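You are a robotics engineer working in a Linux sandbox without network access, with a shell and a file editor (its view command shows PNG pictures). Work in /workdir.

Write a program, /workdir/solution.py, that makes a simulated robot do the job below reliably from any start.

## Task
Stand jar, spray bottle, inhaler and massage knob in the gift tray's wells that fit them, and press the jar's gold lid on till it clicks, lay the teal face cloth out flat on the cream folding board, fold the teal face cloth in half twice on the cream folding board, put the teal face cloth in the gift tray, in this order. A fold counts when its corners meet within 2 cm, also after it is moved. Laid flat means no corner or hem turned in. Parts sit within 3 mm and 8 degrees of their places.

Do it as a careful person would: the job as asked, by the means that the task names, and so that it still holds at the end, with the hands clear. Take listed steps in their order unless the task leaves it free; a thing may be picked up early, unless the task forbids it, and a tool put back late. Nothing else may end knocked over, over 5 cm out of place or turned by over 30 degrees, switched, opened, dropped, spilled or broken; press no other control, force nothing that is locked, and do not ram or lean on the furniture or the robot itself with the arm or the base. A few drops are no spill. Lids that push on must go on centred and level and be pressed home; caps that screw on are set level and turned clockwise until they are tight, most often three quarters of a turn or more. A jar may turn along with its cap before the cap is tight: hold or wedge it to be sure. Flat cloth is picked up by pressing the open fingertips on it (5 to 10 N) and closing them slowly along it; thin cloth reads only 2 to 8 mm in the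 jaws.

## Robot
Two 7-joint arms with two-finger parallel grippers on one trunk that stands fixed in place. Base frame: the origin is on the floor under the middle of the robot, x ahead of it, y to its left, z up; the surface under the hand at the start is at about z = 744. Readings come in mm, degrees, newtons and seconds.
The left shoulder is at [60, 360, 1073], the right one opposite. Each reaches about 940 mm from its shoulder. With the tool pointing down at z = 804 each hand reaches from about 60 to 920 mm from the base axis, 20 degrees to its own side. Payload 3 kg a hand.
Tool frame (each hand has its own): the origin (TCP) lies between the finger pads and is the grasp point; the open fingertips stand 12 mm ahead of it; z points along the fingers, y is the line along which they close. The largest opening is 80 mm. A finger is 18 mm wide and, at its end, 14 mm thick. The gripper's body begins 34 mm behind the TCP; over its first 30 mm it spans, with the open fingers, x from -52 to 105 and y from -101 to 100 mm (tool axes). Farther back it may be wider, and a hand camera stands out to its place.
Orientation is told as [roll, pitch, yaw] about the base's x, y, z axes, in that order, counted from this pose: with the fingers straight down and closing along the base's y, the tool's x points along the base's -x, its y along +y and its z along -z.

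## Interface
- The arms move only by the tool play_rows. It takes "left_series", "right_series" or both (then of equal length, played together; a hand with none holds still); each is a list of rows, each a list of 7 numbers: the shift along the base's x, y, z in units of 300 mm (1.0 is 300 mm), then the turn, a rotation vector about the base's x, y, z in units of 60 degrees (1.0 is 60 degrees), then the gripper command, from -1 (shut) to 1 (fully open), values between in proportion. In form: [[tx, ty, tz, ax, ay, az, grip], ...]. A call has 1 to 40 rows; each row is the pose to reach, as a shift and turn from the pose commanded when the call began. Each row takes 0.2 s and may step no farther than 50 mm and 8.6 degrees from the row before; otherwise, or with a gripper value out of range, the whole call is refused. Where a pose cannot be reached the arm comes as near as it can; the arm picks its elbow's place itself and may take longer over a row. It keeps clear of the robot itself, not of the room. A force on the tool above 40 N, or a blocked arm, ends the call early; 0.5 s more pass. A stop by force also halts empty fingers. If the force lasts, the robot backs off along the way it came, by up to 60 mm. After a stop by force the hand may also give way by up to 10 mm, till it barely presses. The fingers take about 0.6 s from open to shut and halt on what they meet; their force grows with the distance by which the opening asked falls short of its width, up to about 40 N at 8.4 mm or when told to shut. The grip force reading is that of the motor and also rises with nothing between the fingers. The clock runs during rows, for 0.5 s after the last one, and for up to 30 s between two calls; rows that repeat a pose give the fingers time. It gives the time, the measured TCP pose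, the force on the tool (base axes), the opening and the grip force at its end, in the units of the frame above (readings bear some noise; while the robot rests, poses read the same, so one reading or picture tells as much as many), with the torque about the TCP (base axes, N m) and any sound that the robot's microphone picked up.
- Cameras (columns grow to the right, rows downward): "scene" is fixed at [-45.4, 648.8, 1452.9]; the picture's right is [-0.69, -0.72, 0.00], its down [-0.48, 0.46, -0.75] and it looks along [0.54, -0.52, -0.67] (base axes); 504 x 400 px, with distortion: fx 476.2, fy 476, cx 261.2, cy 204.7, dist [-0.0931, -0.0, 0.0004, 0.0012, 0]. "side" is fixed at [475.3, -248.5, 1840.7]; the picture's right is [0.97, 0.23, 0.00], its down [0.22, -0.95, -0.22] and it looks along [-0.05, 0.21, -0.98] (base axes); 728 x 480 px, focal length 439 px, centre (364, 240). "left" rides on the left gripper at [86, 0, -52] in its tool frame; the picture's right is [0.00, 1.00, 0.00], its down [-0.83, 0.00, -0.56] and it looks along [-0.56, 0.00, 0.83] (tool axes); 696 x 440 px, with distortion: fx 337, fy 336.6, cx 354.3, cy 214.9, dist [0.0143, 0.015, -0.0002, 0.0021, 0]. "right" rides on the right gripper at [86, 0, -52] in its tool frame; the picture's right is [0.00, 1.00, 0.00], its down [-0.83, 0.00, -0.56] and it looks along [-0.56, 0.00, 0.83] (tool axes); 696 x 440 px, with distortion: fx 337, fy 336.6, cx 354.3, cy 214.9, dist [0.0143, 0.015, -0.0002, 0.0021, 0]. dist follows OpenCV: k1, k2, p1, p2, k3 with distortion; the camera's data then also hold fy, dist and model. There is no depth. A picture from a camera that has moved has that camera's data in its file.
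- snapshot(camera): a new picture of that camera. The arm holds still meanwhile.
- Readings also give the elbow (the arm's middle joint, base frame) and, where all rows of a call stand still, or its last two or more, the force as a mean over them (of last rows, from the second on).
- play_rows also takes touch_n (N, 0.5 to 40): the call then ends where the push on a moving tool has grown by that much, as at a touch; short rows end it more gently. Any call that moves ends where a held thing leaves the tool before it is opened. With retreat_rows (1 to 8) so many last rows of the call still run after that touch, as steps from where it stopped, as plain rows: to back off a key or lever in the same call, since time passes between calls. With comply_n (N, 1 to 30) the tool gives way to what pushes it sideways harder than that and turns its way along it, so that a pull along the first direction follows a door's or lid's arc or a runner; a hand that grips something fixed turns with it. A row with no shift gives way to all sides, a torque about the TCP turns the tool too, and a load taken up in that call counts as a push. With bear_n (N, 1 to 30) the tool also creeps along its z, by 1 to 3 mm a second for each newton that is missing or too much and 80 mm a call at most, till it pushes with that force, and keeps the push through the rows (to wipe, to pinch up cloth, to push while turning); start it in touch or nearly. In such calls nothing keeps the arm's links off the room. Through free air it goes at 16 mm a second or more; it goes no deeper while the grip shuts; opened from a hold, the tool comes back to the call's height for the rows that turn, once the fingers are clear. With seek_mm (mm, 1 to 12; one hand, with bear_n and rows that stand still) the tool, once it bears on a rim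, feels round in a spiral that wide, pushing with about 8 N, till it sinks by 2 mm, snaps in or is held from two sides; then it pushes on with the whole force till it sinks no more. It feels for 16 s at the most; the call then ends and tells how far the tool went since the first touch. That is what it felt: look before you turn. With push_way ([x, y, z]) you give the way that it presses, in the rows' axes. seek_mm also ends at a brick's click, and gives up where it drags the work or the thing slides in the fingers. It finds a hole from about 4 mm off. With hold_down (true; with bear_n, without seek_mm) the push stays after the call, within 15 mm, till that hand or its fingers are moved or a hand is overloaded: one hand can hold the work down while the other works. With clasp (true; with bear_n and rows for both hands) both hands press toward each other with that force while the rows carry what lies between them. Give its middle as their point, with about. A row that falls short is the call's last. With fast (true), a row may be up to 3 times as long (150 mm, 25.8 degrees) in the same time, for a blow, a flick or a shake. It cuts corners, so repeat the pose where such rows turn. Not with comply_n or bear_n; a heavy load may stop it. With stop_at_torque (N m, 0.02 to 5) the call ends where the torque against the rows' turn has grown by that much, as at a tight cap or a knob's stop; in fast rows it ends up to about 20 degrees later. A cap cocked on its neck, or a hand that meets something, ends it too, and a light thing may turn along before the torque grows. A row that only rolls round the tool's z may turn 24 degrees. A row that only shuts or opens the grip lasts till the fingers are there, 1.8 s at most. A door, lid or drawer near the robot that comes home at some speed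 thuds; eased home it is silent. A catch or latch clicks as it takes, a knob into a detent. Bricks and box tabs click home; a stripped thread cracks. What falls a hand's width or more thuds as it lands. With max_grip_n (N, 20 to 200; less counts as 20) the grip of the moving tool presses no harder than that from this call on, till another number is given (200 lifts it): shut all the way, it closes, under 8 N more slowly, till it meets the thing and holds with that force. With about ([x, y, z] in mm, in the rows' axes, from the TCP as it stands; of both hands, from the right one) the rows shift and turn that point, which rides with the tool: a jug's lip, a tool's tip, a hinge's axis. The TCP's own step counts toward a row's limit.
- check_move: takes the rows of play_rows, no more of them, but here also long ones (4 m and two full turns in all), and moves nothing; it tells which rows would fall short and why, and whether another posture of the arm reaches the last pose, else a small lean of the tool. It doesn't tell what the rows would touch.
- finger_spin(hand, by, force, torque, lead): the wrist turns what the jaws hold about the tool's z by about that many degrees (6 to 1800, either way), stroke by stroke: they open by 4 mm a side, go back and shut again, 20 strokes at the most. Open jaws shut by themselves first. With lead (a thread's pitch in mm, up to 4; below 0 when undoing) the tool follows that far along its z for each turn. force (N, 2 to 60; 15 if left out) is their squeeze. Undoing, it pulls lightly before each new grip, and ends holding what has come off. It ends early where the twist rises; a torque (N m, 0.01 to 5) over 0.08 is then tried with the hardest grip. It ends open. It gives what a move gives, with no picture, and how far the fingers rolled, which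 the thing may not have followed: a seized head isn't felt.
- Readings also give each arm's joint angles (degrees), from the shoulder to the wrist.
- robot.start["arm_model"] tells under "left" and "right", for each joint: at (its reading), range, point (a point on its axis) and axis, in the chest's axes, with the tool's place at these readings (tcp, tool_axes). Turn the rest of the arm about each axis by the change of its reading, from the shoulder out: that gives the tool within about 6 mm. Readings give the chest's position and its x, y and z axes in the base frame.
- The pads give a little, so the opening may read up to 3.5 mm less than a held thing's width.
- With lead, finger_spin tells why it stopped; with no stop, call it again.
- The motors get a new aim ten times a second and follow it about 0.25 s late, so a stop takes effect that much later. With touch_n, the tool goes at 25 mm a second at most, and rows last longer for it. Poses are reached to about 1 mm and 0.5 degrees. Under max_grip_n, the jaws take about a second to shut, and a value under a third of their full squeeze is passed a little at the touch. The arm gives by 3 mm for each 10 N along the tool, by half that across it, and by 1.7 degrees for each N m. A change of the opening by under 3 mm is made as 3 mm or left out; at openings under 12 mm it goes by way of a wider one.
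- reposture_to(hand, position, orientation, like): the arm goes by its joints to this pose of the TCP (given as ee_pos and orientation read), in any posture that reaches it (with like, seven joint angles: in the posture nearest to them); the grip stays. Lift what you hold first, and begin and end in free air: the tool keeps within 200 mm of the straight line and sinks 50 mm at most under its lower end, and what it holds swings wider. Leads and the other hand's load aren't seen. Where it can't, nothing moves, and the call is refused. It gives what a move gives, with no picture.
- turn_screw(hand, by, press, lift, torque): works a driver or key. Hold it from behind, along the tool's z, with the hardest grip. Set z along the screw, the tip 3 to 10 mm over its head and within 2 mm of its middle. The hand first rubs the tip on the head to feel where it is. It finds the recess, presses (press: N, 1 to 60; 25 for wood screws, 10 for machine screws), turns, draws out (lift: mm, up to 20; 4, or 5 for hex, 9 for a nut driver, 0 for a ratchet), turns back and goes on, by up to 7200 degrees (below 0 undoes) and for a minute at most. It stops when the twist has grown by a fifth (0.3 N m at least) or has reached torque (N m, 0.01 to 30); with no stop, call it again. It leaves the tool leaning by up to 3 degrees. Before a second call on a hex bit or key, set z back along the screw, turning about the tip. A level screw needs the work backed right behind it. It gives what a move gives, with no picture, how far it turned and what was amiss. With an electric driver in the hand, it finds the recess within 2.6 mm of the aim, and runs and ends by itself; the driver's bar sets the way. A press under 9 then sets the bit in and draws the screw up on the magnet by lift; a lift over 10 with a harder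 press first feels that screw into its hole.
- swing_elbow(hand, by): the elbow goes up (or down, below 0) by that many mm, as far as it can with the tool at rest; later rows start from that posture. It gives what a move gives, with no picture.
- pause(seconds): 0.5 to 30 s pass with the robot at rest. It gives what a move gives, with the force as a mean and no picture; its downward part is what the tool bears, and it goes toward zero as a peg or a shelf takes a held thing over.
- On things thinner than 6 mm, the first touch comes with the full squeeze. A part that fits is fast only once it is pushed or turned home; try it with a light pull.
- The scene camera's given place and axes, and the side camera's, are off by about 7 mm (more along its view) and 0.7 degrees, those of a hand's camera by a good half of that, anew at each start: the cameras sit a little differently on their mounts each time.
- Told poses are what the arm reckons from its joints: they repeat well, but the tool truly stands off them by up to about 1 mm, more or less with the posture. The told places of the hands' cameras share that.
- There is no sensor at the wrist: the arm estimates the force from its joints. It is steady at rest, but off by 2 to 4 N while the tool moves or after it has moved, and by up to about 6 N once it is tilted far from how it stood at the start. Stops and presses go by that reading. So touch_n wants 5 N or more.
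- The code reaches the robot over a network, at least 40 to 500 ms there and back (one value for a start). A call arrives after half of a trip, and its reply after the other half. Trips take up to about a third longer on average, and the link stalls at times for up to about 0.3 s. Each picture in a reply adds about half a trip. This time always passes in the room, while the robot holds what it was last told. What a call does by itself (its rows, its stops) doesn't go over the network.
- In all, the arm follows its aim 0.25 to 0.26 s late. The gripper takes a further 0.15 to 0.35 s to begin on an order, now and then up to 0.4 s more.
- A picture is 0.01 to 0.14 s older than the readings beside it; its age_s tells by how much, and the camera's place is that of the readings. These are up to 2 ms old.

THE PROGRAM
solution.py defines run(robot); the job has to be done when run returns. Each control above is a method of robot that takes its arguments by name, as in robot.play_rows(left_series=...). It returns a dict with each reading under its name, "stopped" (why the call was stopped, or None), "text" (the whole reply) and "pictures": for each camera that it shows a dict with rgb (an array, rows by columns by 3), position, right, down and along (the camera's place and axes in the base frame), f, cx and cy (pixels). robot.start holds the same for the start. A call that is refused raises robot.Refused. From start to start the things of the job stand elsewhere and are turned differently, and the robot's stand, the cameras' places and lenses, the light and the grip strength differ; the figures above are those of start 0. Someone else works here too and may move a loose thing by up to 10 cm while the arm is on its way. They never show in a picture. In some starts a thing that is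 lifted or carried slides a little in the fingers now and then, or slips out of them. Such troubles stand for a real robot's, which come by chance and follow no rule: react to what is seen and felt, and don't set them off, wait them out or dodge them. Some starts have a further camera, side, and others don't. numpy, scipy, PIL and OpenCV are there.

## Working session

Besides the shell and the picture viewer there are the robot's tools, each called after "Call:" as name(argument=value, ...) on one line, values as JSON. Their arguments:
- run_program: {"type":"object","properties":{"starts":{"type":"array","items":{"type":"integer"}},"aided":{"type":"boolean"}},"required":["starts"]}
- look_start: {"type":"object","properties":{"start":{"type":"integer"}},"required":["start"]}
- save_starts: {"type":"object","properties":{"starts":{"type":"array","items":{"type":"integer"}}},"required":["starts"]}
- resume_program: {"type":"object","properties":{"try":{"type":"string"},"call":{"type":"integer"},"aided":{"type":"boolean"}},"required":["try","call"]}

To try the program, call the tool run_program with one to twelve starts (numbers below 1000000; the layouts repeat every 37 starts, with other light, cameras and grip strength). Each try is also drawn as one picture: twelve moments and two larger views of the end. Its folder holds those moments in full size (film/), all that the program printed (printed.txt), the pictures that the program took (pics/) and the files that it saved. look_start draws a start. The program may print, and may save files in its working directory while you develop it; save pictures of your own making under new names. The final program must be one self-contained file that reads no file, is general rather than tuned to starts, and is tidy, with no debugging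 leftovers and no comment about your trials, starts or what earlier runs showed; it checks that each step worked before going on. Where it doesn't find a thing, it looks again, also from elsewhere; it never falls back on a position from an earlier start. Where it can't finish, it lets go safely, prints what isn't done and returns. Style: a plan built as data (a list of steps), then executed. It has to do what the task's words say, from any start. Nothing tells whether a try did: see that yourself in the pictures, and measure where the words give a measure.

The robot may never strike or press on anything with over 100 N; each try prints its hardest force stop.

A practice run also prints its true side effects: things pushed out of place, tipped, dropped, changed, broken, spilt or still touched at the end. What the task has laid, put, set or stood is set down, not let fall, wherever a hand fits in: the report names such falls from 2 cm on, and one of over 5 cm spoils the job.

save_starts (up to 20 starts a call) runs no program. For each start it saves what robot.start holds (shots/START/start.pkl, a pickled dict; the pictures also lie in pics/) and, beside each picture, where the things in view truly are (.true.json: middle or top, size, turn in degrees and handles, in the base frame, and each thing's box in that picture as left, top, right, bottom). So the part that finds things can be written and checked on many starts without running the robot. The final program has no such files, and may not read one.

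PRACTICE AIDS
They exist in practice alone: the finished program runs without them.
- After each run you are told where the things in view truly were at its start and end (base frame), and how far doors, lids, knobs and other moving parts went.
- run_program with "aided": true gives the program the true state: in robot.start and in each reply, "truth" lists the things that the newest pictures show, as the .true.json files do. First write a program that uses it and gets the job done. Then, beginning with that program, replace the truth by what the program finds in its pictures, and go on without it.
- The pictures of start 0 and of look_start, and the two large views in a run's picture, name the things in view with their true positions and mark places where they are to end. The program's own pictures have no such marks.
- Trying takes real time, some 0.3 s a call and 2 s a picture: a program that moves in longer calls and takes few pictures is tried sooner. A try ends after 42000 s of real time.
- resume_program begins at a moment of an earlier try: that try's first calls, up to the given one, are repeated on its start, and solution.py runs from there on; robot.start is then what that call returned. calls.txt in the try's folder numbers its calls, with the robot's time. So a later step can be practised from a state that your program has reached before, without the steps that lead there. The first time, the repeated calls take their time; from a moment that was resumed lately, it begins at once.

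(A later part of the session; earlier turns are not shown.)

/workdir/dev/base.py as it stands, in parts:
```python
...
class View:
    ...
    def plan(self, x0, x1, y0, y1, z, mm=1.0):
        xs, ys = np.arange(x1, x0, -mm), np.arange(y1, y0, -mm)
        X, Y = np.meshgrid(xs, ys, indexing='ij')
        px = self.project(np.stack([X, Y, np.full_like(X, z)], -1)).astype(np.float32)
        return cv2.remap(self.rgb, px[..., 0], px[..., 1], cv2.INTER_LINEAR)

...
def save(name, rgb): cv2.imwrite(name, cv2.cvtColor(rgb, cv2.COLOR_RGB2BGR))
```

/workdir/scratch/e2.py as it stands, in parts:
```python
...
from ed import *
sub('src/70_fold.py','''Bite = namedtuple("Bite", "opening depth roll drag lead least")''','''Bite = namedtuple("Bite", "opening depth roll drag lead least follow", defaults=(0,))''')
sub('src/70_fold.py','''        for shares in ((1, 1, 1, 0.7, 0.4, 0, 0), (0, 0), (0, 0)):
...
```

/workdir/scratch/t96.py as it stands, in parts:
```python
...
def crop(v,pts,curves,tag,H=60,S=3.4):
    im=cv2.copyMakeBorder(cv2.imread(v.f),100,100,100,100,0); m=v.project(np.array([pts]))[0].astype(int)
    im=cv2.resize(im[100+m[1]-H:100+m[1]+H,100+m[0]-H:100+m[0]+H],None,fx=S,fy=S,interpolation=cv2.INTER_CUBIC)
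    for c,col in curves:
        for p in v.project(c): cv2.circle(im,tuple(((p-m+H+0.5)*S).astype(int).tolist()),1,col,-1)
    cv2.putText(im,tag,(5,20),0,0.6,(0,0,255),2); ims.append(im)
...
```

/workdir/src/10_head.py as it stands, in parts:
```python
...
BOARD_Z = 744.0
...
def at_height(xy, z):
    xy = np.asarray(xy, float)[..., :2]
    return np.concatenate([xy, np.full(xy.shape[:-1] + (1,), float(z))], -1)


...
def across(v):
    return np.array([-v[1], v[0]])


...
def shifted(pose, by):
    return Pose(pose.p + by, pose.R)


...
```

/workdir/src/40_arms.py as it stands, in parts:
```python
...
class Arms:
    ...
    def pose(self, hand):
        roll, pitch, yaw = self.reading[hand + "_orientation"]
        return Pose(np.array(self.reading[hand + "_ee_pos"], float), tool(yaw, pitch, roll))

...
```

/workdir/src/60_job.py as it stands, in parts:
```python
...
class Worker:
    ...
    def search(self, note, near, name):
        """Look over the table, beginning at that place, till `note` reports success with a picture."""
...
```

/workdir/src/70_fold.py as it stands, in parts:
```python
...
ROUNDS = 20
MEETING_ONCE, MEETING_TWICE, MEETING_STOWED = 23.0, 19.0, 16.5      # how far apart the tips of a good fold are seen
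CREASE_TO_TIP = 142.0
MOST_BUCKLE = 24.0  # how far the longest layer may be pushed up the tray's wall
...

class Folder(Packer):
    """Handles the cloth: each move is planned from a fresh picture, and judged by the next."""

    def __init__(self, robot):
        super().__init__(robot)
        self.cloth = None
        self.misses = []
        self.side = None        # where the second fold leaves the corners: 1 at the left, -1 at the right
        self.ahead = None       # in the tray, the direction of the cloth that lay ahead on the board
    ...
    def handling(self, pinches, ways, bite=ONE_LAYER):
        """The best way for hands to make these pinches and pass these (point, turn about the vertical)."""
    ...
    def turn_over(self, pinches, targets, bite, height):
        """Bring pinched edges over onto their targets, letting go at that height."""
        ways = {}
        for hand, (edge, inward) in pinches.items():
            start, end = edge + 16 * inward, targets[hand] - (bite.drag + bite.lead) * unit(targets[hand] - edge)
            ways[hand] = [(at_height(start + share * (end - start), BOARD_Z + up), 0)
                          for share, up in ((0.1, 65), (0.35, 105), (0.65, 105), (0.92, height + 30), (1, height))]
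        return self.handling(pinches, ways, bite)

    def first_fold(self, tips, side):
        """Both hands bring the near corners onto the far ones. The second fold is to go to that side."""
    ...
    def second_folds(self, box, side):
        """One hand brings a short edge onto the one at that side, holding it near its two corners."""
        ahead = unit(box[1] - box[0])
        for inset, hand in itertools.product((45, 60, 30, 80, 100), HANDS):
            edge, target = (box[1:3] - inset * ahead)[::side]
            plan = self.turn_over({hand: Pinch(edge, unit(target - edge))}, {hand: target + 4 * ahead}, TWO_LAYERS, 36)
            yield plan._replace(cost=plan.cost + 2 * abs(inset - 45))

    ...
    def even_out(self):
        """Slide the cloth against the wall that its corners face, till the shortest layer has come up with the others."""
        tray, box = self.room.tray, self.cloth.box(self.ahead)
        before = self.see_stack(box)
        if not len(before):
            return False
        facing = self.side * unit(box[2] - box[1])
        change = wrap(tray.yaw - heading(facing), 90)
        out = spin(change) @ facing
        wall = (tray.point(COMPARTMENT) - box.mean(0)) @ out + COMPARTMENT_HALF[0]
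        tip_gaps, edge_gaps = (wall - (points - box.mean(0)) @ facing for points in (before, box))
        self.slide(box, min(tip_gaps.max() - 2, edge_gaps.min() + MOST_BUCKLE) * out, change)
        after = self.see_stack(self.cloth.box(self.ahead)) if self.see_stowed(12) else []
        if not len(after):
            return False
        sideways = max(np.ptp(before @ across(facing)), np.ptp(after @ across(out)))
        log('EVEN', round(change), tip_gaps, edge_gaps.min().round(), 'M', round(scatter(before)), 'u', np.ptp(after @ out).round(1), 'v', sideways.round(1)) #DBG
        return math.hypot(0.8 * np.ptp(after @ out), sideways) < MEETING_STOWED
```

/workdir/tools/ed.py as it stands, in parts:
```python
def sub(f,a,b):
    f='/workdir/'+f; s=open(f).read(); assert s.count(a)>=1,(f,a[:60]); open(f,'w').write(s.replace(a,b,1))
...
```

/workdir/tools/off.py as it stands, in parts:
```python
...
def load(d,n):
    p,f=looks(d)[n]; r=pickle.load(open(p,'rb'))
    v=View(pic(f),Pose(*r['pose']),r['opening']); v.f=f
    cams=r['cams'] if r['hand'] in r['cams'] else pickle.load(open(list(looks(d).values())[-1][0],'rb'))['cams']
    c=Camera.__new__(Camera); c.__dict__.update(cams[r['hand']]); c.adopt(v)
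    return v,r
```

```bash
cd /workdir; ls shots | tr '\n' ' '; python3 - <<'E'
import json,glob,numpy as np,os
for s in sorted(map(int,[d for d in os.listdir('shots') if d.isdigit()])):
    T={}
    for f in glob.glob(f'shots/{s}/pics/*.true.json'):
        j=json.load(open(f)); j=j if isinstance(j,list) else j.get('things',j)
        for t in j: T[t['name']]=t
    c=T.get('teal face cloth')
    if not c: print(s,'no cloth');continue
    oc=np.array(c['own_corners'])
    out=[]
    for n,t in T.items():
        if any(k in n for k in('knob','inhaler','bottle','jar','lid')):
            p=np.array(t['centre'])[:2]
            out.append((round(np.linalg.norm(oc[:,:2]-p,axis=1).min()),n))
    print(s,sorted(out)[:1],end='; ')
E
```

```text
0 1 10 11 12 13 14 15 16 17 18 19 2 20 21 22 23 24 25 26 27 28 29 3 30 31 32 33 34 35 36 4 5 6 7 8 9 0 [(59, 'wooden massage knob')]; 1 [(112, 'gold lid')]; 2 [(66, 'gold lid')]; 3 [(110, 'white inhaler stick')]; 4 [(66, 'white inhaler stick')]; 5 [(107, 'gold lid')]; 6 [(85, 'green balm jar')]; 7 [(92, 'green balm jar')]; 8 [(82, 'gold lid')]; 9 [(60, 'sealed spray bottle')]; 10 [(36, 'gold lid')]; 11 [(92, 'wooden massage knob')]; 12 [(71, 'white inhaler stick')]; 13 [(56, 'wooden massage knob')]; 14 [(115, 'sealed spray bottle')]; 15 [(52, 'white inhaler stick')]; 16 [(106, 'wooden massage knob')]; 17 [(92, 'green balm jar')]; 18 [(89, 'gold lid')]; 19 [(51, 'white inhaler stick')]; 20 [(57, 'green balm jar')]; 21 [(80, 'green balm jar')]; 22 [(143, 'white inhaler stick')]; 23 [(81, 'white inhaler stick')]; 24 [(79, 'sealed spray bottle')]; 25 [(86, 'white inhaler stick')]; 26 [(28, 'green balm jar')]; 27 [(72, 'green balm jar')]; 28 [(105, 'wooden massage knob')]; 29 [(16, 'wooden massage knob')]; 30 [(40, 'wooden massage knob')];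 31 [(84, 'white inhaler stick')]; 32 [(109, 'wooden massage knob')]; 33 [(75, 'gold lid')]; 34 [(56, 'sealed spray bottle')]; 35 [(68, 'wooden massage knob')]; 36 [(73, 'white inhaler stick')]; 
```

```bash
cd /workdir; ls shots/29/pics; python3 - <<'E'
import json,glob,numpy as np
from PIL import Image
ims=[]
for f in sorted(glob.glob('shots/29/pics/*.true.json')):
    j=json.load(open(f)); j=j if isinstance(j,list) else j.get('things',j)
    for t in j:
        if 'knob' in t['name']:
            print(f,t)
            b=t.get('box')
            im=Image.open(f.replace('.true.json','.png')).convert('RGB')
            cx,cy=(b[0]+b[2])/2,(b[1]+b[3])/2; r=max(b[2]-b[0],b[3]-b[1])*1.8
            ims.append(im.crop((int(cx-r),int(cy-r),int(cx+r),int(cy+r))).resize((500,500),Image.BICUBIC))
        if 'cloth' in t['name']: print(t['own_corners'])
W=Image.new('RGB',(500*len(ims),500))
for i,m in enumerate(ims): W.paste(m,(500*i,0))
W.save('scratch/k29.png')
E
grep -n "KNOB\b\|^JAR\|^BOTTLE\|^INHALER\|^LID" -A1 src/30_things.py | head -20; grep -n "massage knob" -A3 runs/025_start29/log.txt | sed -e 's/ J\[[^]]*\]//g' | cut -c1-170 | sed -n 20,70p; cat runs/025_start29/printed.txt | head -5
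```

```text
000_left.json
000_left.png
000_left.true.json
000_right.json
000_right.png
000_right.true.json
000_scene.json
000_scene.png
000_scene.true.json
000_side.json
000_side.png
000_side.true.json
shots/29/pics/000_left.true.json {'name': 'wooden massage knob', 'centre': [556.0, 332.0, 769.0], 'size': [37.0, 37.0, 58.0], 'yaw': 26.0, 'tilt': 0, 'foot_top_z': [740.0, 798.0], 'box': [48, 306, 83, 327]}
[[573.0, 428.0, 743.0], [551.0, 347.0, 743.0], [445.0, 246.0, 755.0], [506.0, 463.0, 761.0]]
shots/29/pics/000_right.true.json {'name': 'wooden massage knob', 'centre': [556.0, 332.0, 769.0], 'size': [37.0, 37.0, 58.0], 'yaw': 26.0, 'tilt': 0, 'foot_top_z': [740.0, 798.0], 'box': [616, 182, 670, 222]}
[[573.0, 428.0, 743.0], [551.0, 347.0, 743.0], [445.0, 246.0, 755.0], [506.0, 463.0, 761.0]]
shots/29/pics/000_scene.true.json {'name': 'wooden massage knob', 'centre': [556.0, 332.0, 769.0], 'size': [37.0, 37.0, 58.0], 'yaw': 26.0, 'tilt': 0, 'foot_top_z': [740.0, 798.0], 'box': [197, 254, 212, 268]}
[[573.0, 428.0, 743.0], [551.0, 347.0, 743.0], [445.0, 246.0, 755.0], [506.0, 463.0, 761.0]]
shots/29/pics/000_side.true.json {'name': 'wooden massage knob', 'centre': [556.0, 332.0, 769.0], 'size': [37.0, 37.0, 58.0], 'yaw': 26.0, 'tilt': 0, 'foot_top_z': [740.0, 798.0], 'box': [326, 317, 341, 332]}
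[[573.0, 428.0, 743.0], [551.0, 347.0, 743.0], [445.0, 246.0, 755.0], [506.0, 463.0, 761.0]]
94:JAR = Thing("jar", [(20.8, 0), (22, 1.5), (22, 28), (20.5, 30), (18.7, 30.5), (18.7, 38)],
95-            (0.02, -0.42), (0.06, 0.07), (37.9, 38), 43.0, 37.4)
96:BOTTLE = Thing("spray bottle", [(13, 0), (15, 2.5), (15, 33), (13.5, 38), (10, 42), (10, 55.5), (7.5, 56.5),
97-                                (7.5, 76), (6, 78)], (-0.75, -0.78), (0.2, 0.2), (44, 78), 52.0, 20.0)
98:INHALER = Thing("inhaler", [(7.6, 0), (8.4, 1), (8.4, 52), (7.4, 59), (4.3, 65.5)],
99-                (0.95, -0.15), (0.27, 0.25), (1, 15), 51.0, 16.8)
100:KNOB = Thing("massage knob", [(11.3, 0), (12, 1.5), (12, 19), (9.9, 25), (9.4, 33.5), (15.3, 39.3), (18.3, 42.3),
101-                              (18.6, 46), (17.2, 50), (14.4, 54), (8.8, 57), (3, 58)],
--
103:LID = Thing("gold lid", [(21.7, 0), (22, 0.5), (22, 14), (20, 16)], (0.16, -0.76), (0.1, 0.16), (6, 16), 19.0, 44.0)
104:THINGS = (JAR, BOTTLE, INHALER, KNOB, LID)
105-
219-#109 [209.4 +15s] 7  L [554.3, 328.4, 845.8] [-0.3, -0.1, -39.9] w53.0 g0.0 F[-1.6, 0.1, 0.4] 
220-#110 look left
221:> search_thing massage knob
222:> search function [ -6.3 266.6] massage knob
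223-#111 [210.9 +4s] 2  L [554.1, 328.5, 867.9] [-0.2, -0.1, -40.0] w53.0 g0.1 F[-1.4, 0.2, -1.9] 
224-#112 [213.7 +6s] 10  L [600.2, 341.7, 960.2] [0.1, 21.8, -0.1] w80.0 g0.0 F[-3.1, 0.0, 0.3] 
225-#113 look left
226:> examine View massage knob
227-#114 [220.7 +15s] 11  L [543.2, 311.4, 944.1] [0.0, 2.3, 55.1] w80.0 g0.0 F[-1.4, -0.8, -0.1] 
228-#115 look left
229-examine 2.902019395979542 [555.7 330.5 770. ] 0.26346252757857697 94.89318854647547
--
234:> next_transfer massage knob
235:< next_transfer (massage knob, None, G(1,left,0,-20))
236:> take massage knob G(1,left,0,-20)
237-#116 [225.2 +11s] 14  L [555.6, 330.1, 843.0] [-0.3, -0.1, -19.9] w53.0 g0.1 F[-2.6, -1.2, -0.6] 
238-#117 look left
239:> search_thing massage knob
240:> search function [-16.5 256. ] massage knob
241-#118 [227.0 +4s] 3  L [555.5, 330.0, 911.2] [-0.2, -0.1, -19.8] w53.0 g0.0 F[-1.4, -0.5, -0.9] 
242-#119 [229.1 +5s] 7  L [589.9, 330.9, 959.7] [0.2, 22.0, 0.1] w80.0 g0.1 F[-2.4, -0.6, -1.0] 
243-#120 look left
244:> examine View massage knob
245-#121 [235.9 +16s] 11  L [542.8, 349.4, 943.8] [-0.1, 2.1, -55.3] w80.0 g0.1 F[-2.8, 0.5, 1.0] 
246-#122 look left
247-examine 2.716911323113128 [559.  334.4 771.5] 19.36620214771968 -134.2524405693953
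--
252:> next_transfer massage knob
253:< next_transfer (massage knob, [442.2 -45.5 744. ], G(2,left,0,-40))
254:> take massage knob G(2,left,0,-40)
255-#123 [242.0 +13s] 7  L [554.1, 330.1, 845.3] [0.0, 0.1, -40.3] w53.0 g0.0 F[-1.5, -0.8, 0.3] 
256-#124 look left
257:> search_thing massage knob
258:> search function [ -6.5 266.8] massage knob
259-#125 [243.6 +3s] 2  L [554.0, 329.4, 868.7] [0.1, 0.1, -40.3] w53.0 g0.0 F[-0.6, -1.7, -3.1] 
260-#126 [246.3 +5s] 10  L [600.2, 341.4, 959.9] [0.2, 21.9, 0.3] w80.0 g0.0 F[-1.6, -2.4, 0.5] 
261-#127 look left
262:> examine View massage knob
263-#128 [255.8 +20s] 11  L [543.3, 311.5, 943.4] [-0.4, 2.0, 55.2] w80.0 g0.0 F[-2.5, 0.2, 0.1] 
264-#129 look left
265-examine 2.908089430894309 [555.9 330.3 770.6] 0.4597725576107646 172.80532040986992
--
270:> next_transfer massage knob
271:< next_transfer (massage knob, None, G(1,left,0,-20))
272:> take massage knob G(1,left,0,-20)
273-#130 [260.4 +9s] 14  L [555.6, 330.4, 843.3] [0.1, 0.1, -20.3] w53.0 g0.0 F[-0.3, 0.2, -0.1] 
274-#131 look left
275:> search_thing massage knob
276:> search function [-16.3 255.9] massage knob
277-#132 [262.2 +4s] 3  L [555.3, 330.7, 911.1] [0.1, 0.0, -20.1] w53.0 g0.1 F[0.0, 2.2, -0.8] 
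278-#133 [264.3 +4s] 7  L [589.9, 330.2, 960.8] [0.1, 22.0, -0.1] w80.0 g0.1 F[-0.3, -0.6, -1.8] 
Could not set the gold lid on the jar: the gold lid could not be set down
Could not set the gold lid on the jar: the gold lid could not be set down
Could not set the gold lid on the jar: the gold lid could not be set down
```

View /workdir/scratch/k29.png

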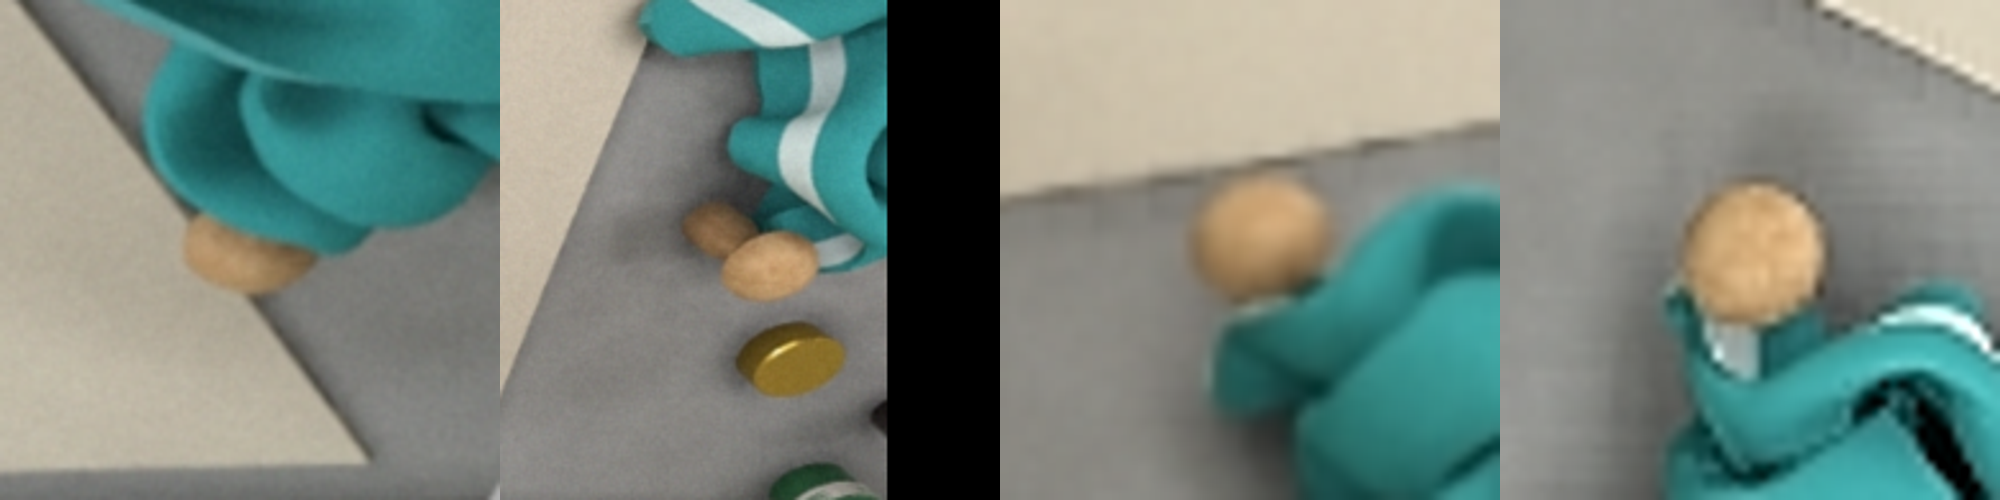

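```bash
cd /workdir; cp -r src scratch/src_bak35; cat src/40_arms.py; cat tools/ed.py; cat dev/resume2.py; cat dev/resume.py; cat tools/build.sh; grep -n "TEAL" src/*.py | head -3; sed -n '/^class View/,/^class Plan/p' src/20_view.py
```

```text
# ---------------------------------------------------------------- the arms

FELL_SHORT = "the arm fell short"


def box_points(x, y, z, step=12.0):
    """Points on the surface of a box."""
    grid = np.stack(np.meshgrid(*[np.linspace(a, b, math.ceil((b - a) / step) + 1) for a, b in (x, y, z)], indexing="ij"), -1)
    inner = np.zeros(grid.shape[:3], bool)
    inner[1:-1, 1:-1, 1:-1] = True
    return grid[~inner]


HAND_BODY = np.vstack([box_points((-20, 20), (-101, 101), (-74, -34), 14), box_points((-52, -28), (-16, 16), (-90, -43)),
                       box_points((68, 108), (-16, 16), (-76, -36), 14), box_points((20, 68), (-6, 6), (-80, -62)),
                       box_points((-22, 22), (-101, 101), (-100, -99), 25),
                       *(at_height(52 * ring(12), z) for z in (-110, -150, -200))])


@functools.lru_cache(maxsize=32)
def hand_points(opening):
    """Points on the hand, in its tool frame."""
    finger = np.array([[x, opening / 2 + share * thickness, z] for x in (-9.5, 0, 9.5) for share in (0, 0.5, 1)
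                       for z, thickness in ((FINGERTIP, 14), (4, 14), (-6, 16), (-16, 20), (-26, 25))])
    return np.vstack([finger, finger * (1, -1, 1), HAND_BODY])


def bearing(hand, xy):
    return heading(np.asarray(xy)[:2] - SHOULDER[hand][:2])


def stretch(hand, pose):
    """How far the wrist lies from the shoulder."""
    arm = pose.p - WRIST_BACK * pose.R[:, 2] - SHOULDER[hand]
    along = arm @ pose.R[:, 2]
    return math.hypot(along, np.linalg.norm(arm - along * pose.R[:, 2]) - WRIST_OFFSET)


def wrist_bend(hand, pose):
    """How far the tool points below the line of the forearm, with the elbow up, and how far aside."""
    ahead = direction(bearing(hand, pose.p))
    lean = math.atan2(pose.R[:2, 2] @ ahead, -pose.R[2, 2])
    out = dist(pose.p[:2], SHOULDER[hand][:2]) - WRIST_BACK * math.sin(lean) - WRIST_OFFSET * math.cos(lean)
    up = pose.p[2] - SHOULDER[hand][2] - WRIST_BACK * pose.R[2, 2] - WRIST_OFFSET * math.sin(lean)
    length = math.hypot(out, up)
    corner = math.acos(np.clip((FOREARM ** 2 + length ** 2 - UPPER_ARM ** 2) / (2 * FOREARM * length), -1, 1))
    return math.degrees(math.atan2(up, out) - corner - lean) + 78, math.degrees(math.asin(pose.R[:2, 2] @ across(ahead)))


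def reach_left(hand, pose):
    """How well the arm reaches this pose: above 0 it does."""
    length, (bend, aside) = stretch(hand, pose), wrist_bend(hand, pose)
    twist = (angles_of(pose.R)[0] - bearing(hand, pose.p)) * SIDE[hand]
    return min(710 - length, (length - 195) / 3, 115 - twist, twist + 190, 2 * (bend + max(28, abs(aside) - 12)), 2 * (170 - bend))


def hands_apart(poses, opening):
    """The gap between the two hands at these poses."""
    left, right = (poses[hand].p + hand_points(opening) @ poses[hand].R.T for hand in HANDS)
    return cKDTree(left).query(right)[0].min()


class Arms:
    """Moves and pictures of the robot, in absolute poses. Openings are in mm."""

    def __init__(self, robot):
        self.robot, self.reading = robot, robot.start
        self.opening = {hand: 80.0 for hand in HANDS}
        self.cameras = {}
        self.sounds = []

    def pose(self, hand):
        roll, pitch, yaw = self.reading[hand + "_orientation"]
        return Pose(np.array(self.reading[hand + "_ee_pos"], float), tool(yaw, pitch, roll))

    def width(self, hand):
        return self.reading[hand + "_width"]

    def dropped(self, hand):
        return self.width(hand) < 2 or "left the tool" in (self.reading.get("stopped") or "")

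    def twisted(self, hand):
        """Whether the shoulder or the wrist has turned over, so that its joints soon come to their ends."""
        joints = self.reading[hand + "_joint angles"]
        return abs(joints[0] + SIDE[hand] * bearing(hand, self.pose(hand).p)) > 100 or (joints[5] < 0 and abs(joints[4]) > 100)

    def reposture(self, hand, point, yaw):
        """Go to the point by the joints, ending with the elbow up and the fingers down."""
        out = bearing(hand, point)
        with contextlib.suppress(self.robot.Refused):
            self.reading = self.robot.reposture_to(hand=hand, position=point.tolist(), orientation=[0, 0, yaw],
                                                   like=[-SIDE[hand] * out, 10, 0, 115, 0, 55, SIDE[hand] * (yaw - out)])

    def raise_elbow(self, hand):
        with contextlib.suppress(self.robot.Refused):
            self.reading = self.robot.swing_elbow(hand=hand, by=60)

    def look(self, hand):
        view = View(self.robot.snapshot(camera=hand)["pictures"][hand], self.pose(hand), self.width(hand))
        return self.cameras[hand].adopt(view) if hand in self.cameras else view

    def rows(self, hand, track):
        start = self.pose(hand)
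        return [[*((pose.p - start.p) / 300).tolist(),
                 *(Rotation.from_matrix(pose.R @ start.R.T).as_rotvec(degrees=True) / 60).tolist(),
                 float(np.clip(opening / 40 - 1, -1, 1))] for pose, opening in track]

    def play(self, tracks, **options):
        """Play, for each hand, a list of (pose, opening). Returns why it was stopped, or None."""
        count = max(map(len, tracks.values()))
        tracks = {hand: track + track[-1:] * (count - len(track)) for hand, track in tracks.items()}
        done = 0
        while done < count:
            end = min(done + 40, count)
            for hand, track in tracks.items():
                end = next((i for i in range(done + 1, end) if turn_between(self.pose(hand), track[i][0]) > 160), end)
            self.reading = self.robot.play_rows(
                **{hand + "_series": self.rows(hand, track[done:end]) for hand, track in tracks.items()}, **options)
            self.opening.update({hand: track[end - 1][1] for hand, track in tracks.items()})
            self.sounds.append(self.reading.get("heard"))
            if self.reading["stopped"]:
                return self.reading["stopped"]
            for hand, track in tracks.items():
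                here, aim, ahead = self.pose(hand), track[end - 1][0], track[min(end, count - 1)][0]
                short = any(key.startswith(hand + " hand out of reach") for key in self.reading)
                if short and (dist(here.p, aim.p) > 3 or turn_between(here, aim) > 2):
                    return FELL_SHORT
                if end < count and (dist(here.p, ahead.p) > 49 or turn_between(here, ahead) > 8.5):
                    return FELL_SHORT
            done = end
        return None

    def move(self, paths, opening=None, step=42.0, ease=True, **options):
        """Move each hand through its list of poses, all hands in step. Returns why it was stopped, or None."""
        paths = {hand: [self.pose(hand), *path] for hand, path in paths.items()}
        count = max(map(len, paths.values()))
        paths = {hand: path + path[-1:] * (count - len(path)) for hand, path in paths.items()}
        lengths = np.max([[max(dist(a.p, b.p) / step, turn_between(a, b) / 7.0, 1e-4) for a, b in zip(path, path[1:])]
                          for path in paths.values()], 0)
        marks = np.concatenate([[0], lengths.cumsum()])
        halts = [0] + [i for i in range(1, count - 1) if ease and any(
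            unit(path[i].p - path[i - 1].p) @ unit(path[i + 1].p - path[i].p) < 0.5 for path in paths.values())] + [count - 1]
        times = []
        for a, b in zip(marks[halts], marks[halts[1:]]):
            paces = np.array([0.5, *[1.0] * max(math.ceil(b - a - 0.9), 0), 0.4]) if ease and b - a > 0.5 \
                else np.ones(math.ceil(b - a))
            times += list(a + (b - a) * paces.cumsum() / paces.sum())
        places = np.interp(times, marks, np.arange(count))
        legs = np.minimum(places.astype(int), count - 2)
        return self.play({hand: [(between(path[i], path[i + 1], place - i), self.opening[hand] if opening is None else opening)
                                 for i, place in zip(legs, places)] for hand, path in paths.items()}, **options)

    def go(self, hand, *path, **options):
        return self.move({hand: path}, **options)

    def grip(self, hand, opening):
        self.play({hand: [(self.pose(hand), opening)]})

    def press(self, hand, force, rows, **options):
        """Bear straight down with this force."""
        return self.play({hand: [(self.pose(hand), self.opening[hand])] * rows}, bear_n=force, push_way=[0, 0, -1], **options)
def sub(f,a,b):
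    f='/workdir/'+f; s=open(f).read(); assert s.count(a)>=1,(f,a[:60]); open(f,'w').write(s.replace(a,b,1))
def cut(f,start,end,new):
    f='/workdir/'+f; s=open(f).read(); i=s.index(start); j=s.index(end,i) if end else len(s); open(f,'w').write(s[:i]+new+s[j:])

# resume in the packing phase: the state comes from the earlier try whose pictures show this clock
import glob as _glob, os as _os
_run_all = run
_NAMES = dict(zip(['green balm jar','sealed spray bottle','white inhaler stick','wooden massage knob','gold lid'], THINGS))
def run(robot):
    if robot.start['clock'] < 1: return _run_all(robot)
    s = robot.start; found = None
    for d in sorted(_glob.glob('/workdir/runs/*'), reverse=True):
        if _os.path.realpath(d) == _os.getcwd(): continue
        recs = sorted((_pickle.load(open(f, 'rb')) for f in _glob.glob(d + '/v*.pkl')), key=lambda r: r.get('clock', 0))
        for r in recs:
            if r['tray'] and dist(r['pose'][0], s[r['hand'] + '_ee_pos']) < 1.0 and abs(r.get('clock', 0) - s['clock']) < 1:
                found = r; break
        if found: break
    log('resumed from', d, s['clock'])
    global PLAN
    def restore(self):
        for h, c in found['cams'].items():
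            self.arms.cameras[h] = Camera.__new__(Camera); self.arms.cameras[h].__dict__.update(c)
        self.room = Room(found['board']); self.room.tray = Tray(*found['tray'])
        self.arms.opening = {h: s[h + '_width'] for h in HANDS}
        T = {t['name']: t for r in recs if r['clock'] <= found['clock'] for t in r['truth'] or []}
        for name, thing in _NAMES.items():
            t = T[name]
            if t.get('tilt', 0) < 10:
                self.room.stances[thing] = upright([*t['centre'][:2], t['centre'][2] - thing.height / 2])
                if self.at_place(thing): self.placed.add(thing)
        self.arms.sounds.append('snap')
        return True
    steps = PLAN
    PLAN = [Step('restore', restore, ()), *[st for st in steps[1:5] if st.arguments[0].name in _last.get('only', ('spray bottle', 'massage knob'))][:1]]
    def choose(self):
        PLAN[2:] = [st for st in steps[1:5] if st.arguments[0] not in self.placed][:1]
        return True
    PLAN = [Step('restore', restore, ()), Step('choose', choose, ()), steps[1]]
    _last['limit'] = s['clock'] + 300
    _run_all(robot)

# resume: the state comes from the earlier try whose log shows this clock and pose
import glob as _glob, os as _os, re as _re
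_run_all = run
def run(robot):
    if robot.start['clock'] < 1: return _run_all(robot)
    s = robot.start; found = None
    for d in sorted(_glob.glob('/workdir/runs/*'), reverse=True):
        for f in _glob.glob(d + '/v*.pkl'):
            if _os.path.realpath(d) == _os.getcwd(): continue
            r = _pickle.load(open(f, 'rb'))
            if r['tray'] and dist(r['pose'][0], s[r['hand'] + '_ee_pos']) < 1.0 and abs(r.get('clock', s['clock']) - s['clock']) < 1 \
                    and ('clock' in r or any(abs(float(c) - s['clock']) < 1 for c in _re.findall(r'\[([\d.]+) \+', open(d + '/log.txt').read()))):
                found = r; break
        if found: break
    log('resumed from', f, s['clock'], s['left_ee_pos'], s['left_width'])
    global PLAN
    def restore(self):
        for h, c in found['cams'].items():
            self.arms.cameras[h] = Camera.__new__(Camera); self.arms.cameras[h].__dict__.update(c)
        self.room = Room(found['board']); self.room.tray = Tray(*found['tray'])
        self.placed = set(THINGS); self.room.stances = {t: upright(self.place_of(t)) for t in THINGS}
        self.arms.opening = {h: s[h + '_width'] for h in HANDS}
        self.side = -1; self.__dict__.update(found.get('extra', {}))
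        cloth = self.note_cloth(self.arms.look(found['hand']))
        self.cloth = cloth
        return True
    ratio = None
    steps = PLAN
    def choose(self):
        ratio = self.cloth.area / CLOTH_SIDE ** 2; b = self.cloth.box((1, 0)); fill = self.cloth.area / dist(b[0], b[1]) / dist(b[1], b[2])
        skip = 0 if fill < 0.85 or ratio > 0.7 else 2 if ratio > 0.4 else 3
        PLAN[2:] = steps[8 + skip:]
        return True
    PLAN = [Step('restore', restore, ()), Step('choose', choose, ()), steps[8]]
    _last['limit'] = s['clock'] + _last.get('more', 400)
    _run_all(robot)
#!/bin/bash
# build.sh final | build.sh [extra files]
cd /workdir
if [ "$1" = final ]; then cat src/*.py | grep -v '#DBG$' > solution.py; else cat src/*.py dev/debug.py "$@" > solution.py; fi
python3 -c "import ast;ast.parse(open('/workdir/solution.py').read())" && python3 -c "
import sys;sys.path.insert(0,'/workdir');import solution" && wc -l solution.py
python3 -m pyflakes solution.py 2>/dev/null | head
src/20_view.py:233:TEAL = (-0.96, 0.08), (0.36, 0.22)
src/20_view.py:260:    bare = plan.seen & (likeness(plan.colour, *TEAL) < 0.3)
src/30_things.py:161:    bare = likeness(view.sample((points - 3 * normals * view.pixel_size(stance.p))[None])[0][0], *TEAL) < 0.5
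class View:
    """A picture of a hand's camera. Once that is calibrated, colours are told against the board's cream."""

    def __init__(self, picture, hand_pose, opening):
        self.rgb = np.ascontiguousarray(picture["rgb"], np.uint8)
        self.colour = cv2.GaussianBlur(colour_of(self.rgb), (0, 0), 0.7)
        self.hand = hand_pose
        u, _, vt = np.linalg.svd(np.array([picture[k] for k in ("right", "down", "along")], float).T)
        self.told = Pose(np.array(picture["position"], float), u @ vt)
        self.place, self.axes = self.told
        self.lens = np.array([[picture["f"], 0, picture["cx"]],
                              [0, picture.get("fy", picture["f"]), picture["cy"]], [0, 0, 1.0]])
        self.distortion = np.array(picture.get("dist", [0] * 5), float)
        self.opening = opening
        self.hide_fingers(6.0)

    def correct(self, mount):
        """Correct the camera's nominal mount by a shift and a turn in its own axes."""
        self.place = self.tool_point(CAMERA_SPOT) + self.told.R @ mount[:3]
        self.axes = self.told.R @ Rotation.from_rotvec(np.radians(mount[3:])).as_matrix()

    def tool_point(self, point):
        return self.hand.p + point @ self.hand.R.T

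    def project(self, points):
        points = np.asarray(points, float)
        c = (points.reshape(-1, 3) - self.place) @ self.axes
        x, y = np.clip(c[:, :2] / np.maximum(c[:, 2:], 0.01), -1.6, 1.6).T
        k1, k2, p1, p2, k3 = self.distortion
        r2 = x * x + y * y
        gain = 1 + r2 * (k1 + r2 * (k2 + r2 * k3))
        u = x * gain + 2 * p1 * x * y + p2 * (r2 + 2 * x * x)
        v = y * gain + p1 * (r2 + 2 * y * y) + 2 * p2 * x * y
        pixels = np.column_stack([u, v]) * np.diag(self.lens)[:2] + self.lens[:2, 2]
        return pixels.reshape(points.shape[:-1] + (2,))

    def rays(self, pixels):
        flat = cv2.undistortPoints(np.asarray(pixels, float).reshape(-1, 1, 2), self.lens, self.distortion)
        return np.column_stack([flat.reshape(-1, 2), np.ones(len(flat))]) @ self.axes.T

    def on_plane(self, pixels, z):
        """Where the rays through these pixels meet the height z."""
        rays = self.rays(pixels)
        return self.place[:2] + rays[:, :2] * ((z - self.place[2]) / np.minimum(rays[:, 2:], -1e-3))

    def slopes(self):
        """Per pixel the gradients of the colour, scaled to about 1 at a clear edge."""
        colour = self.colour * np.float32([1.5, 1.5, 1])
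        gradients = np.dstack([ndimage.gaussian_filter(colour, (1.2, 1.2, 0), order=order) for order in ((0, 1, 0), (1, 0, 0))])
        return gradients / np.sqrt((gradients ** 2).sum(-1, keepdims=True) + 0.02 ** 2)

    def grain(self):
        """Per pixel the direction across the edge, as a vector at twice its angle."""
        u, v = self.slopes[..., :3], self.slopes[..., 3:]
        return np.dstack([(u * u - v * v).sum(-1), 2 * (u * v).sum(-1)])

    def pixel_size(self, point):
        return dist(point, self.place) / self.lens[0, 0]

    def sample(self, points, image=None):
        """The colours at a 2-D array of points, and where these are in plain sight."""
        pixels = self.project(points).astype(np.float32)
        u, v = pixels[..., 0], pixels[..., 1]
        values = cv2.remap(self.colour if image is None else image, u, v, cv2.INTER_LINEAR)
        hidden = cv2.remap(self.hidden, u, v, cv2.INTER_NEAREST, borderMode=cv2.BORDER_CONSTANT, borderValue=1)
        return values, hidden == 0

    @contextlib.contextmanager
    def without(self, stances):
        """Meanwhile the picture does not count where these things cover it."""
        before = self.hidden.copy()
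        for thing, stance in stances.items():
            thing.shadow(self, stance, self.hidden)
        yield
        self.hidden = before

    def hide_fingers(self, margin):
        self.hidden = np.ones(self.rgb.shape[:2], np.uint8)
        self.hidden[2:-2, 2:-2] = 0
        sections = ((-margin, FINGERTIP + margin), (14 + margin, FINGERTIP + margin), (-margin, -30), (32, -30))
        for side in (-1, 1):
            corners = np.array([[x, side * (self.opening / 2 + y), z] for x in (-9 - margin, 9 + margin) for y, z in sections])
            hull = cv2.convexHull(np.round(self.project(self.tool_point(corners))).astype(np.int32))
            cv2.fillConvexPoly(self.hidden, hull, 1)


class Plan:
```

```bash
cd /workdir; cat tools/even.py | head -40; python3 tools/even.py 048 2>&1 | tail -22 | cut -c1-170
```

```text
import re,glob,sys,itertools,numpy as np
def sp(c): return max(np.linalg.norm(a[:2]-b[:2]) for a,b in itertools.combinations(c,2))
for pat in sys.argv[1:]:
  for f in sorted(glob.glob(f'/workdir/runs/{pat}*/log.txt')):
    L=open(f).read().split('\n'); c=None; hist=[]; out=[]
    for l in L:
        m=re.match(r'#(\d+) look \w+ \((\[\[.*?\]\])',l)
        if m: c=np.array(eval(m[2])); n=m[1]
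        if l.startswith('tips') and c is not None: hist.append((n,c))
        if l.startswith('< fold_once'): out.append('f1'+('' if 'True' in l else '✗'))
        if l.startswith('< fold_again'): out.append(f'f2({sp(c):.0f})'+('' if 'True' in l else '✗'))
        if l.startswith('< stow'): out.append(f'st({sp(c):.0f})'+('' if 'True' in l else '✗'))
        if l.startswith('EVEN'): out.append(f'{l[5:]} #{hist[-2][0]},{hist[-1][0]}')
        if l.startswith('< even_out'): out.append(f'T{sp(c):.1f} z{c[:,2].max()-744:.0f}'+('' if 'True' in l else '✗')+'\n     ')
    print(f.split('/')[3][:3]+'.'+f.split('start')[1].split('/')[0],' '.join(out).rstrip())
048.134 f1 f2(9) st(15) 1 [41.2 28.2 37.8 35.7] 27.0 M 13 u 5.3 v 11.1 #239,251 T8.5 z28
048.135 f1 f2(11) st(16) -1 [45.2 28.4 38.  37.2] 28.0 M 18 u 8.4 v 11.7 #216,227 T10.8 z22
048.136 f1 f2(13) st(13) -2 [34.9 25.5 32. ] 28.0 M 14 u 4.0 v 13.6 #279,291 T11.2 z22
048.137 f1✗ f1✗ f1 f2(22)✗
048.138 f1 f2(9) st(24) 3 [45.6 17.7 37.7 33.7] 17.0 M 30 u 17.7 v 19.4 #251,261 T12.8 z30✗
      f1 f2(21) st(15) 3 [39.3 24.1 20.7] 22.0 M 19 u 11.6 v 9.2 #399,409 T10.8 z22
048.139 f1 f2(13) st(17) 4 [43.3 28.4 28.7 33.4] 31.0 M 15 u 8.6 v 17.1 #275,287 T12.8 z25✗
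      f1 f2(17)✗ f1 f2(18)✗ f1 f2(17)✗
048.140 f1
048.141 f1 f2(10) st(21) 0 [40.4 20.4 16.8] 19.0 M 25 u 11.8 v 11.0 #279,291 T12.5 z31
048.142 f1 f2(9) st(14) -2 [39.1 21.8 23.6 28.2] 22.0 M 19 u 9.0 v 14.1 #366,378 T9.0 z28
048.143 f1 f2(12) st(18) 2 [34.5 24.6 33.1] 28.0 M 11 u 3.7 v 10.1 #236,248 T15.7 z22
048.144 f1 f2(9) st(17) 2 [39.3 24.8 26. ] 25.0 M 15 u 6.0 v 11.3 #270,282 T14.0 z27
048.145 f1 f2(12) st(14) 0 [39.7 30.5 38.1] 31.0 M 14 u 4.5 v 13.7 #284,296 T10.4 z23
```

```bash
cd /workdir; python3 tools/even.py 04 2>&1 | python3 -c "
import sys,re,math
rows=[]
for l in sys.stdin:
    m=re.search(r'u ([\d.]+) v ([\d.]+) #\S+ T([\d.]+)',l)
    if m: u,v,t=map(float,m.groups()); rows.append((round(math.hypot(.8*u,v),1),t))
rows.sort(); print(len(rows)); print(rows)"
```

```text
22
[(10.1, 21.8), (10.5, 15.7), (11.1, 13.4), (11.9, 8.5), (12.0, 16.1), (12.3, 14.0), (12.4, 5.4), (12.7, 16.3), (12.8, 20.2), (13.1, 10.8), (13.3, 12.2), (13.5, 10.8), (14.0, 11.2), (14.2, 10.4), (14.5, 12.5), (14.8, 13.3), (15.3, 13.5), (15.8, 9.0), (16.3, 11.3), (16.5, 14.9), (18.4, 12.8), (24.0, 12.8)]
```

```bash
cd /workdir; python3 - <<'E'
import sys; sys.path.insert(0,'tools')
from ed import *
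f='src/70_fold.py'
sub(f,"MEETING_ONCE, MEETING_TWICE, MEETING_STOWED = 23.0, 19.0, 16.5      # how far apart the tips of a good fold are seen\n",
 "MEETING_ONCE, MEETING_TWICE = 23.0, 19.0    # how far apart the tips of a good fold are seen\n")
sub(f,"sideways) < MEETING_STOWED","sideways) < MEETING_TWICE")
sub(f,'''class Folder(Packer):''','''def allow_for_lean(path, inward, height):
    """A leaning hand holds the cloth beside its TCP, and it lets the edge fall farther ahead, as does a raised one."""
    ahead, aside = at_height([inward, across(inward)], 0)
    overshoot = max(40 * (path[-1].R[:, 2] @ ahead - 0.2), 0) + 0.4 * (path[-1].p[2] - BOARD_Z - height)
    path = [shifted(pose, -20 * (pose.R[:, 2] @ aside) * aside) for pose in path]
    return path[:-2] + [shifted(pose, -overshoot * ahead) for pose in path[-2:]]


class Folder(Packer):''')
sub(f,'''        return self.handling(pinches, ways, bite)

    def first_fold''','''        plan = self.handling(pinches, ways, bite)
        return plan._replace(paths=plan.paths and {hand: allow_for_lean(path, pinches[hand].inward, height) for hand, path in plan.paths.items()})

    def first_fold''')
sub(f,"target + 4 * ahead","target + 5 * ahead")
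E
grep -n "see_cloth Cloth\|^> fold\|^< fold\|^< lay_flat" -B1 runs/048_start137/log.txt | grep -v "^--" | cut -c1-130 | sed -n 1,60p | grep -B3 "lay_flat"; echo; grep -n "^> fold_again" -B12 runs/048_start139/log.txt | grep "look\|fold" | cut -c1-130 | head -12;  grep -n "^< lay_flat" -B2 runs/048_start139/log.txt | cut -c1-130 | head -8
```

```text
354:< see_cloth Cloth(area 0.63 whole True [740.9  77.7]22/112 [802.6  96.2]-164/106 [574.9 144.3]-13/77 [665.6 428.7]-21/-111)
381-#199 look left ([[524.0, 406.0, 748.0], [517.0, 107.0, 747.0], [812.0, 106.0, 755.0], [809.0, 396.0, 762.0]], 0.98, 762.0)
382:< see_cloth Cloth(area 1.00 whole True [522.7 403.9]-1/-91 [515.4 106.7]-1/89 [814.3 397.6]179/-91 [813.4 105.8]180/90)
383:< lay_flat True
--
621:< see_cloth Cloth(area 1.00 whole True [819. 109.]90/180 [527.6  81.2]100/10 [795.5 400.1]-83/-173 [503.  379.2]-91/-1)
648-#366 look left ([[504.0, 391.0, 747.0], [795.0, 399.0, 760.0], [810.0, 107.0, 756.0], [516.0, 92.0, 747.0]], 1.0, 760.0)
649:< see_cloth Cloth(area 1.00 whole True [811.6 106.7]90/180 [516.8  92.3]97/7 [503.4 392.9]-92/-2 [798.8 399.5]-88/-178)
650:< lay_flat True
--
824:< see_cloth Cloth(area 0.71 whole True [618.3 454.5]-19/-109 [524.2 173.5]-18/72 [770.1 100.2]-163/107 [730.1  87.7]22/112)
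851-#492 look left ([[504.0, 393.0, 748.0], [512.0, 94.0, 748.0], [807.0, 104.0, 749.0], [798.0, 399.0, 755.0]], 1.0, 755.0)
852:< see_cloth Cloth(area 1.01 whole True [501.9 391.7]1/-89 [510.7  95. ]1/91 [798.6 398.7]-179/-89 [805.5 104.9]-178/92)
853:< lay_flat True

429-#232 look left ([[747.0, 204.0, 759.0], [742.0, -89.0, 765.0], [741.0, -101.0, 747.0], [749.0, 196.0, 751.0]], 0.52, 765.0)
434-#235 look right ([[747.0, 204.0, 759.0], [742.0, -89.0, 765.0], [741.0, -101.0, 747.0], [749.0, 196.0, 751.0]], 0.52, 765.0)
438-#238 look left ([[747.0, 204.0, 759.0], [742.0, -89.0, 765.0], [741.0, -101.0, 747.0], [749.0, 196.0, 751.0]], 0.52, 765.0)
440-< fold_once True
441:> fold_again
718-#399 look left ([[738.0, 199.0, 757.0], [742.0, 196.0, 753.0], [731.0, -102.0, 754.0], [736.0, -90.0, 765.0]], 0.51, 769.0)
723-#402 look right ([[738.0, 199.0, 757.0], [742.0, 196.0, 753.0], [731.0, -102.0, 754.0], [736.0, -90.0, 765.0]], 0.51, 769.0)
727-#405 look left ([[738.0, 199.0, 757.0], [742.0, 196.0, 753.0], [731.0, -102.0, 754.0], [736.0, -90.0, 765.0]], 0.51, 769.0)
729-< fold_once True
730:> fold_again
946-#536 look left ([[745.0, -90.0, 767.0], [745.0, -103.0, 747.0], [743.0, 193.0, 747.0], [737.0, 197.0, 756.0]], 0.53, 767.0)
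951-#539 look right ([[745.0, -90.0, 767.0], [745.0, -103.0, 747.0], [743.0, 193.0, 747.0], [737.0, 197.0, 756.0]], 0.53, 767.0)
401-#216 look left ([[456.0, 199.0, 750.0], [454.0, -99.0, 747.0], [751.0, -100.0, 749.0], [750.0, 195.0, 752.0]], 0.99, 753.0)
402-< see_cloth Cloth(area 1.01 whole True [455.6 198.3]0/-90 [454.5 -99.9]-1/89 [751.8 192.6]-179/-89 [752.4 -99.9]-179/91)
403:< lay_flat True
--
690-#383 look left ([[450.0, 197.0, 751.0], [745.0, 193.0, 755.0], [743.0, -98.0, 755.0], [449.0, -101.0, 747.0]], 1.0, 755.0)
691-< see_cloth Cloth(area 1.01 whole True [ 450.  -102.9]94/4 [746.1 -98.5]89/179 [450.8 197.2]-92/-2 [746.8 192.5]-90/180)
692:< lay_flat True
--
```

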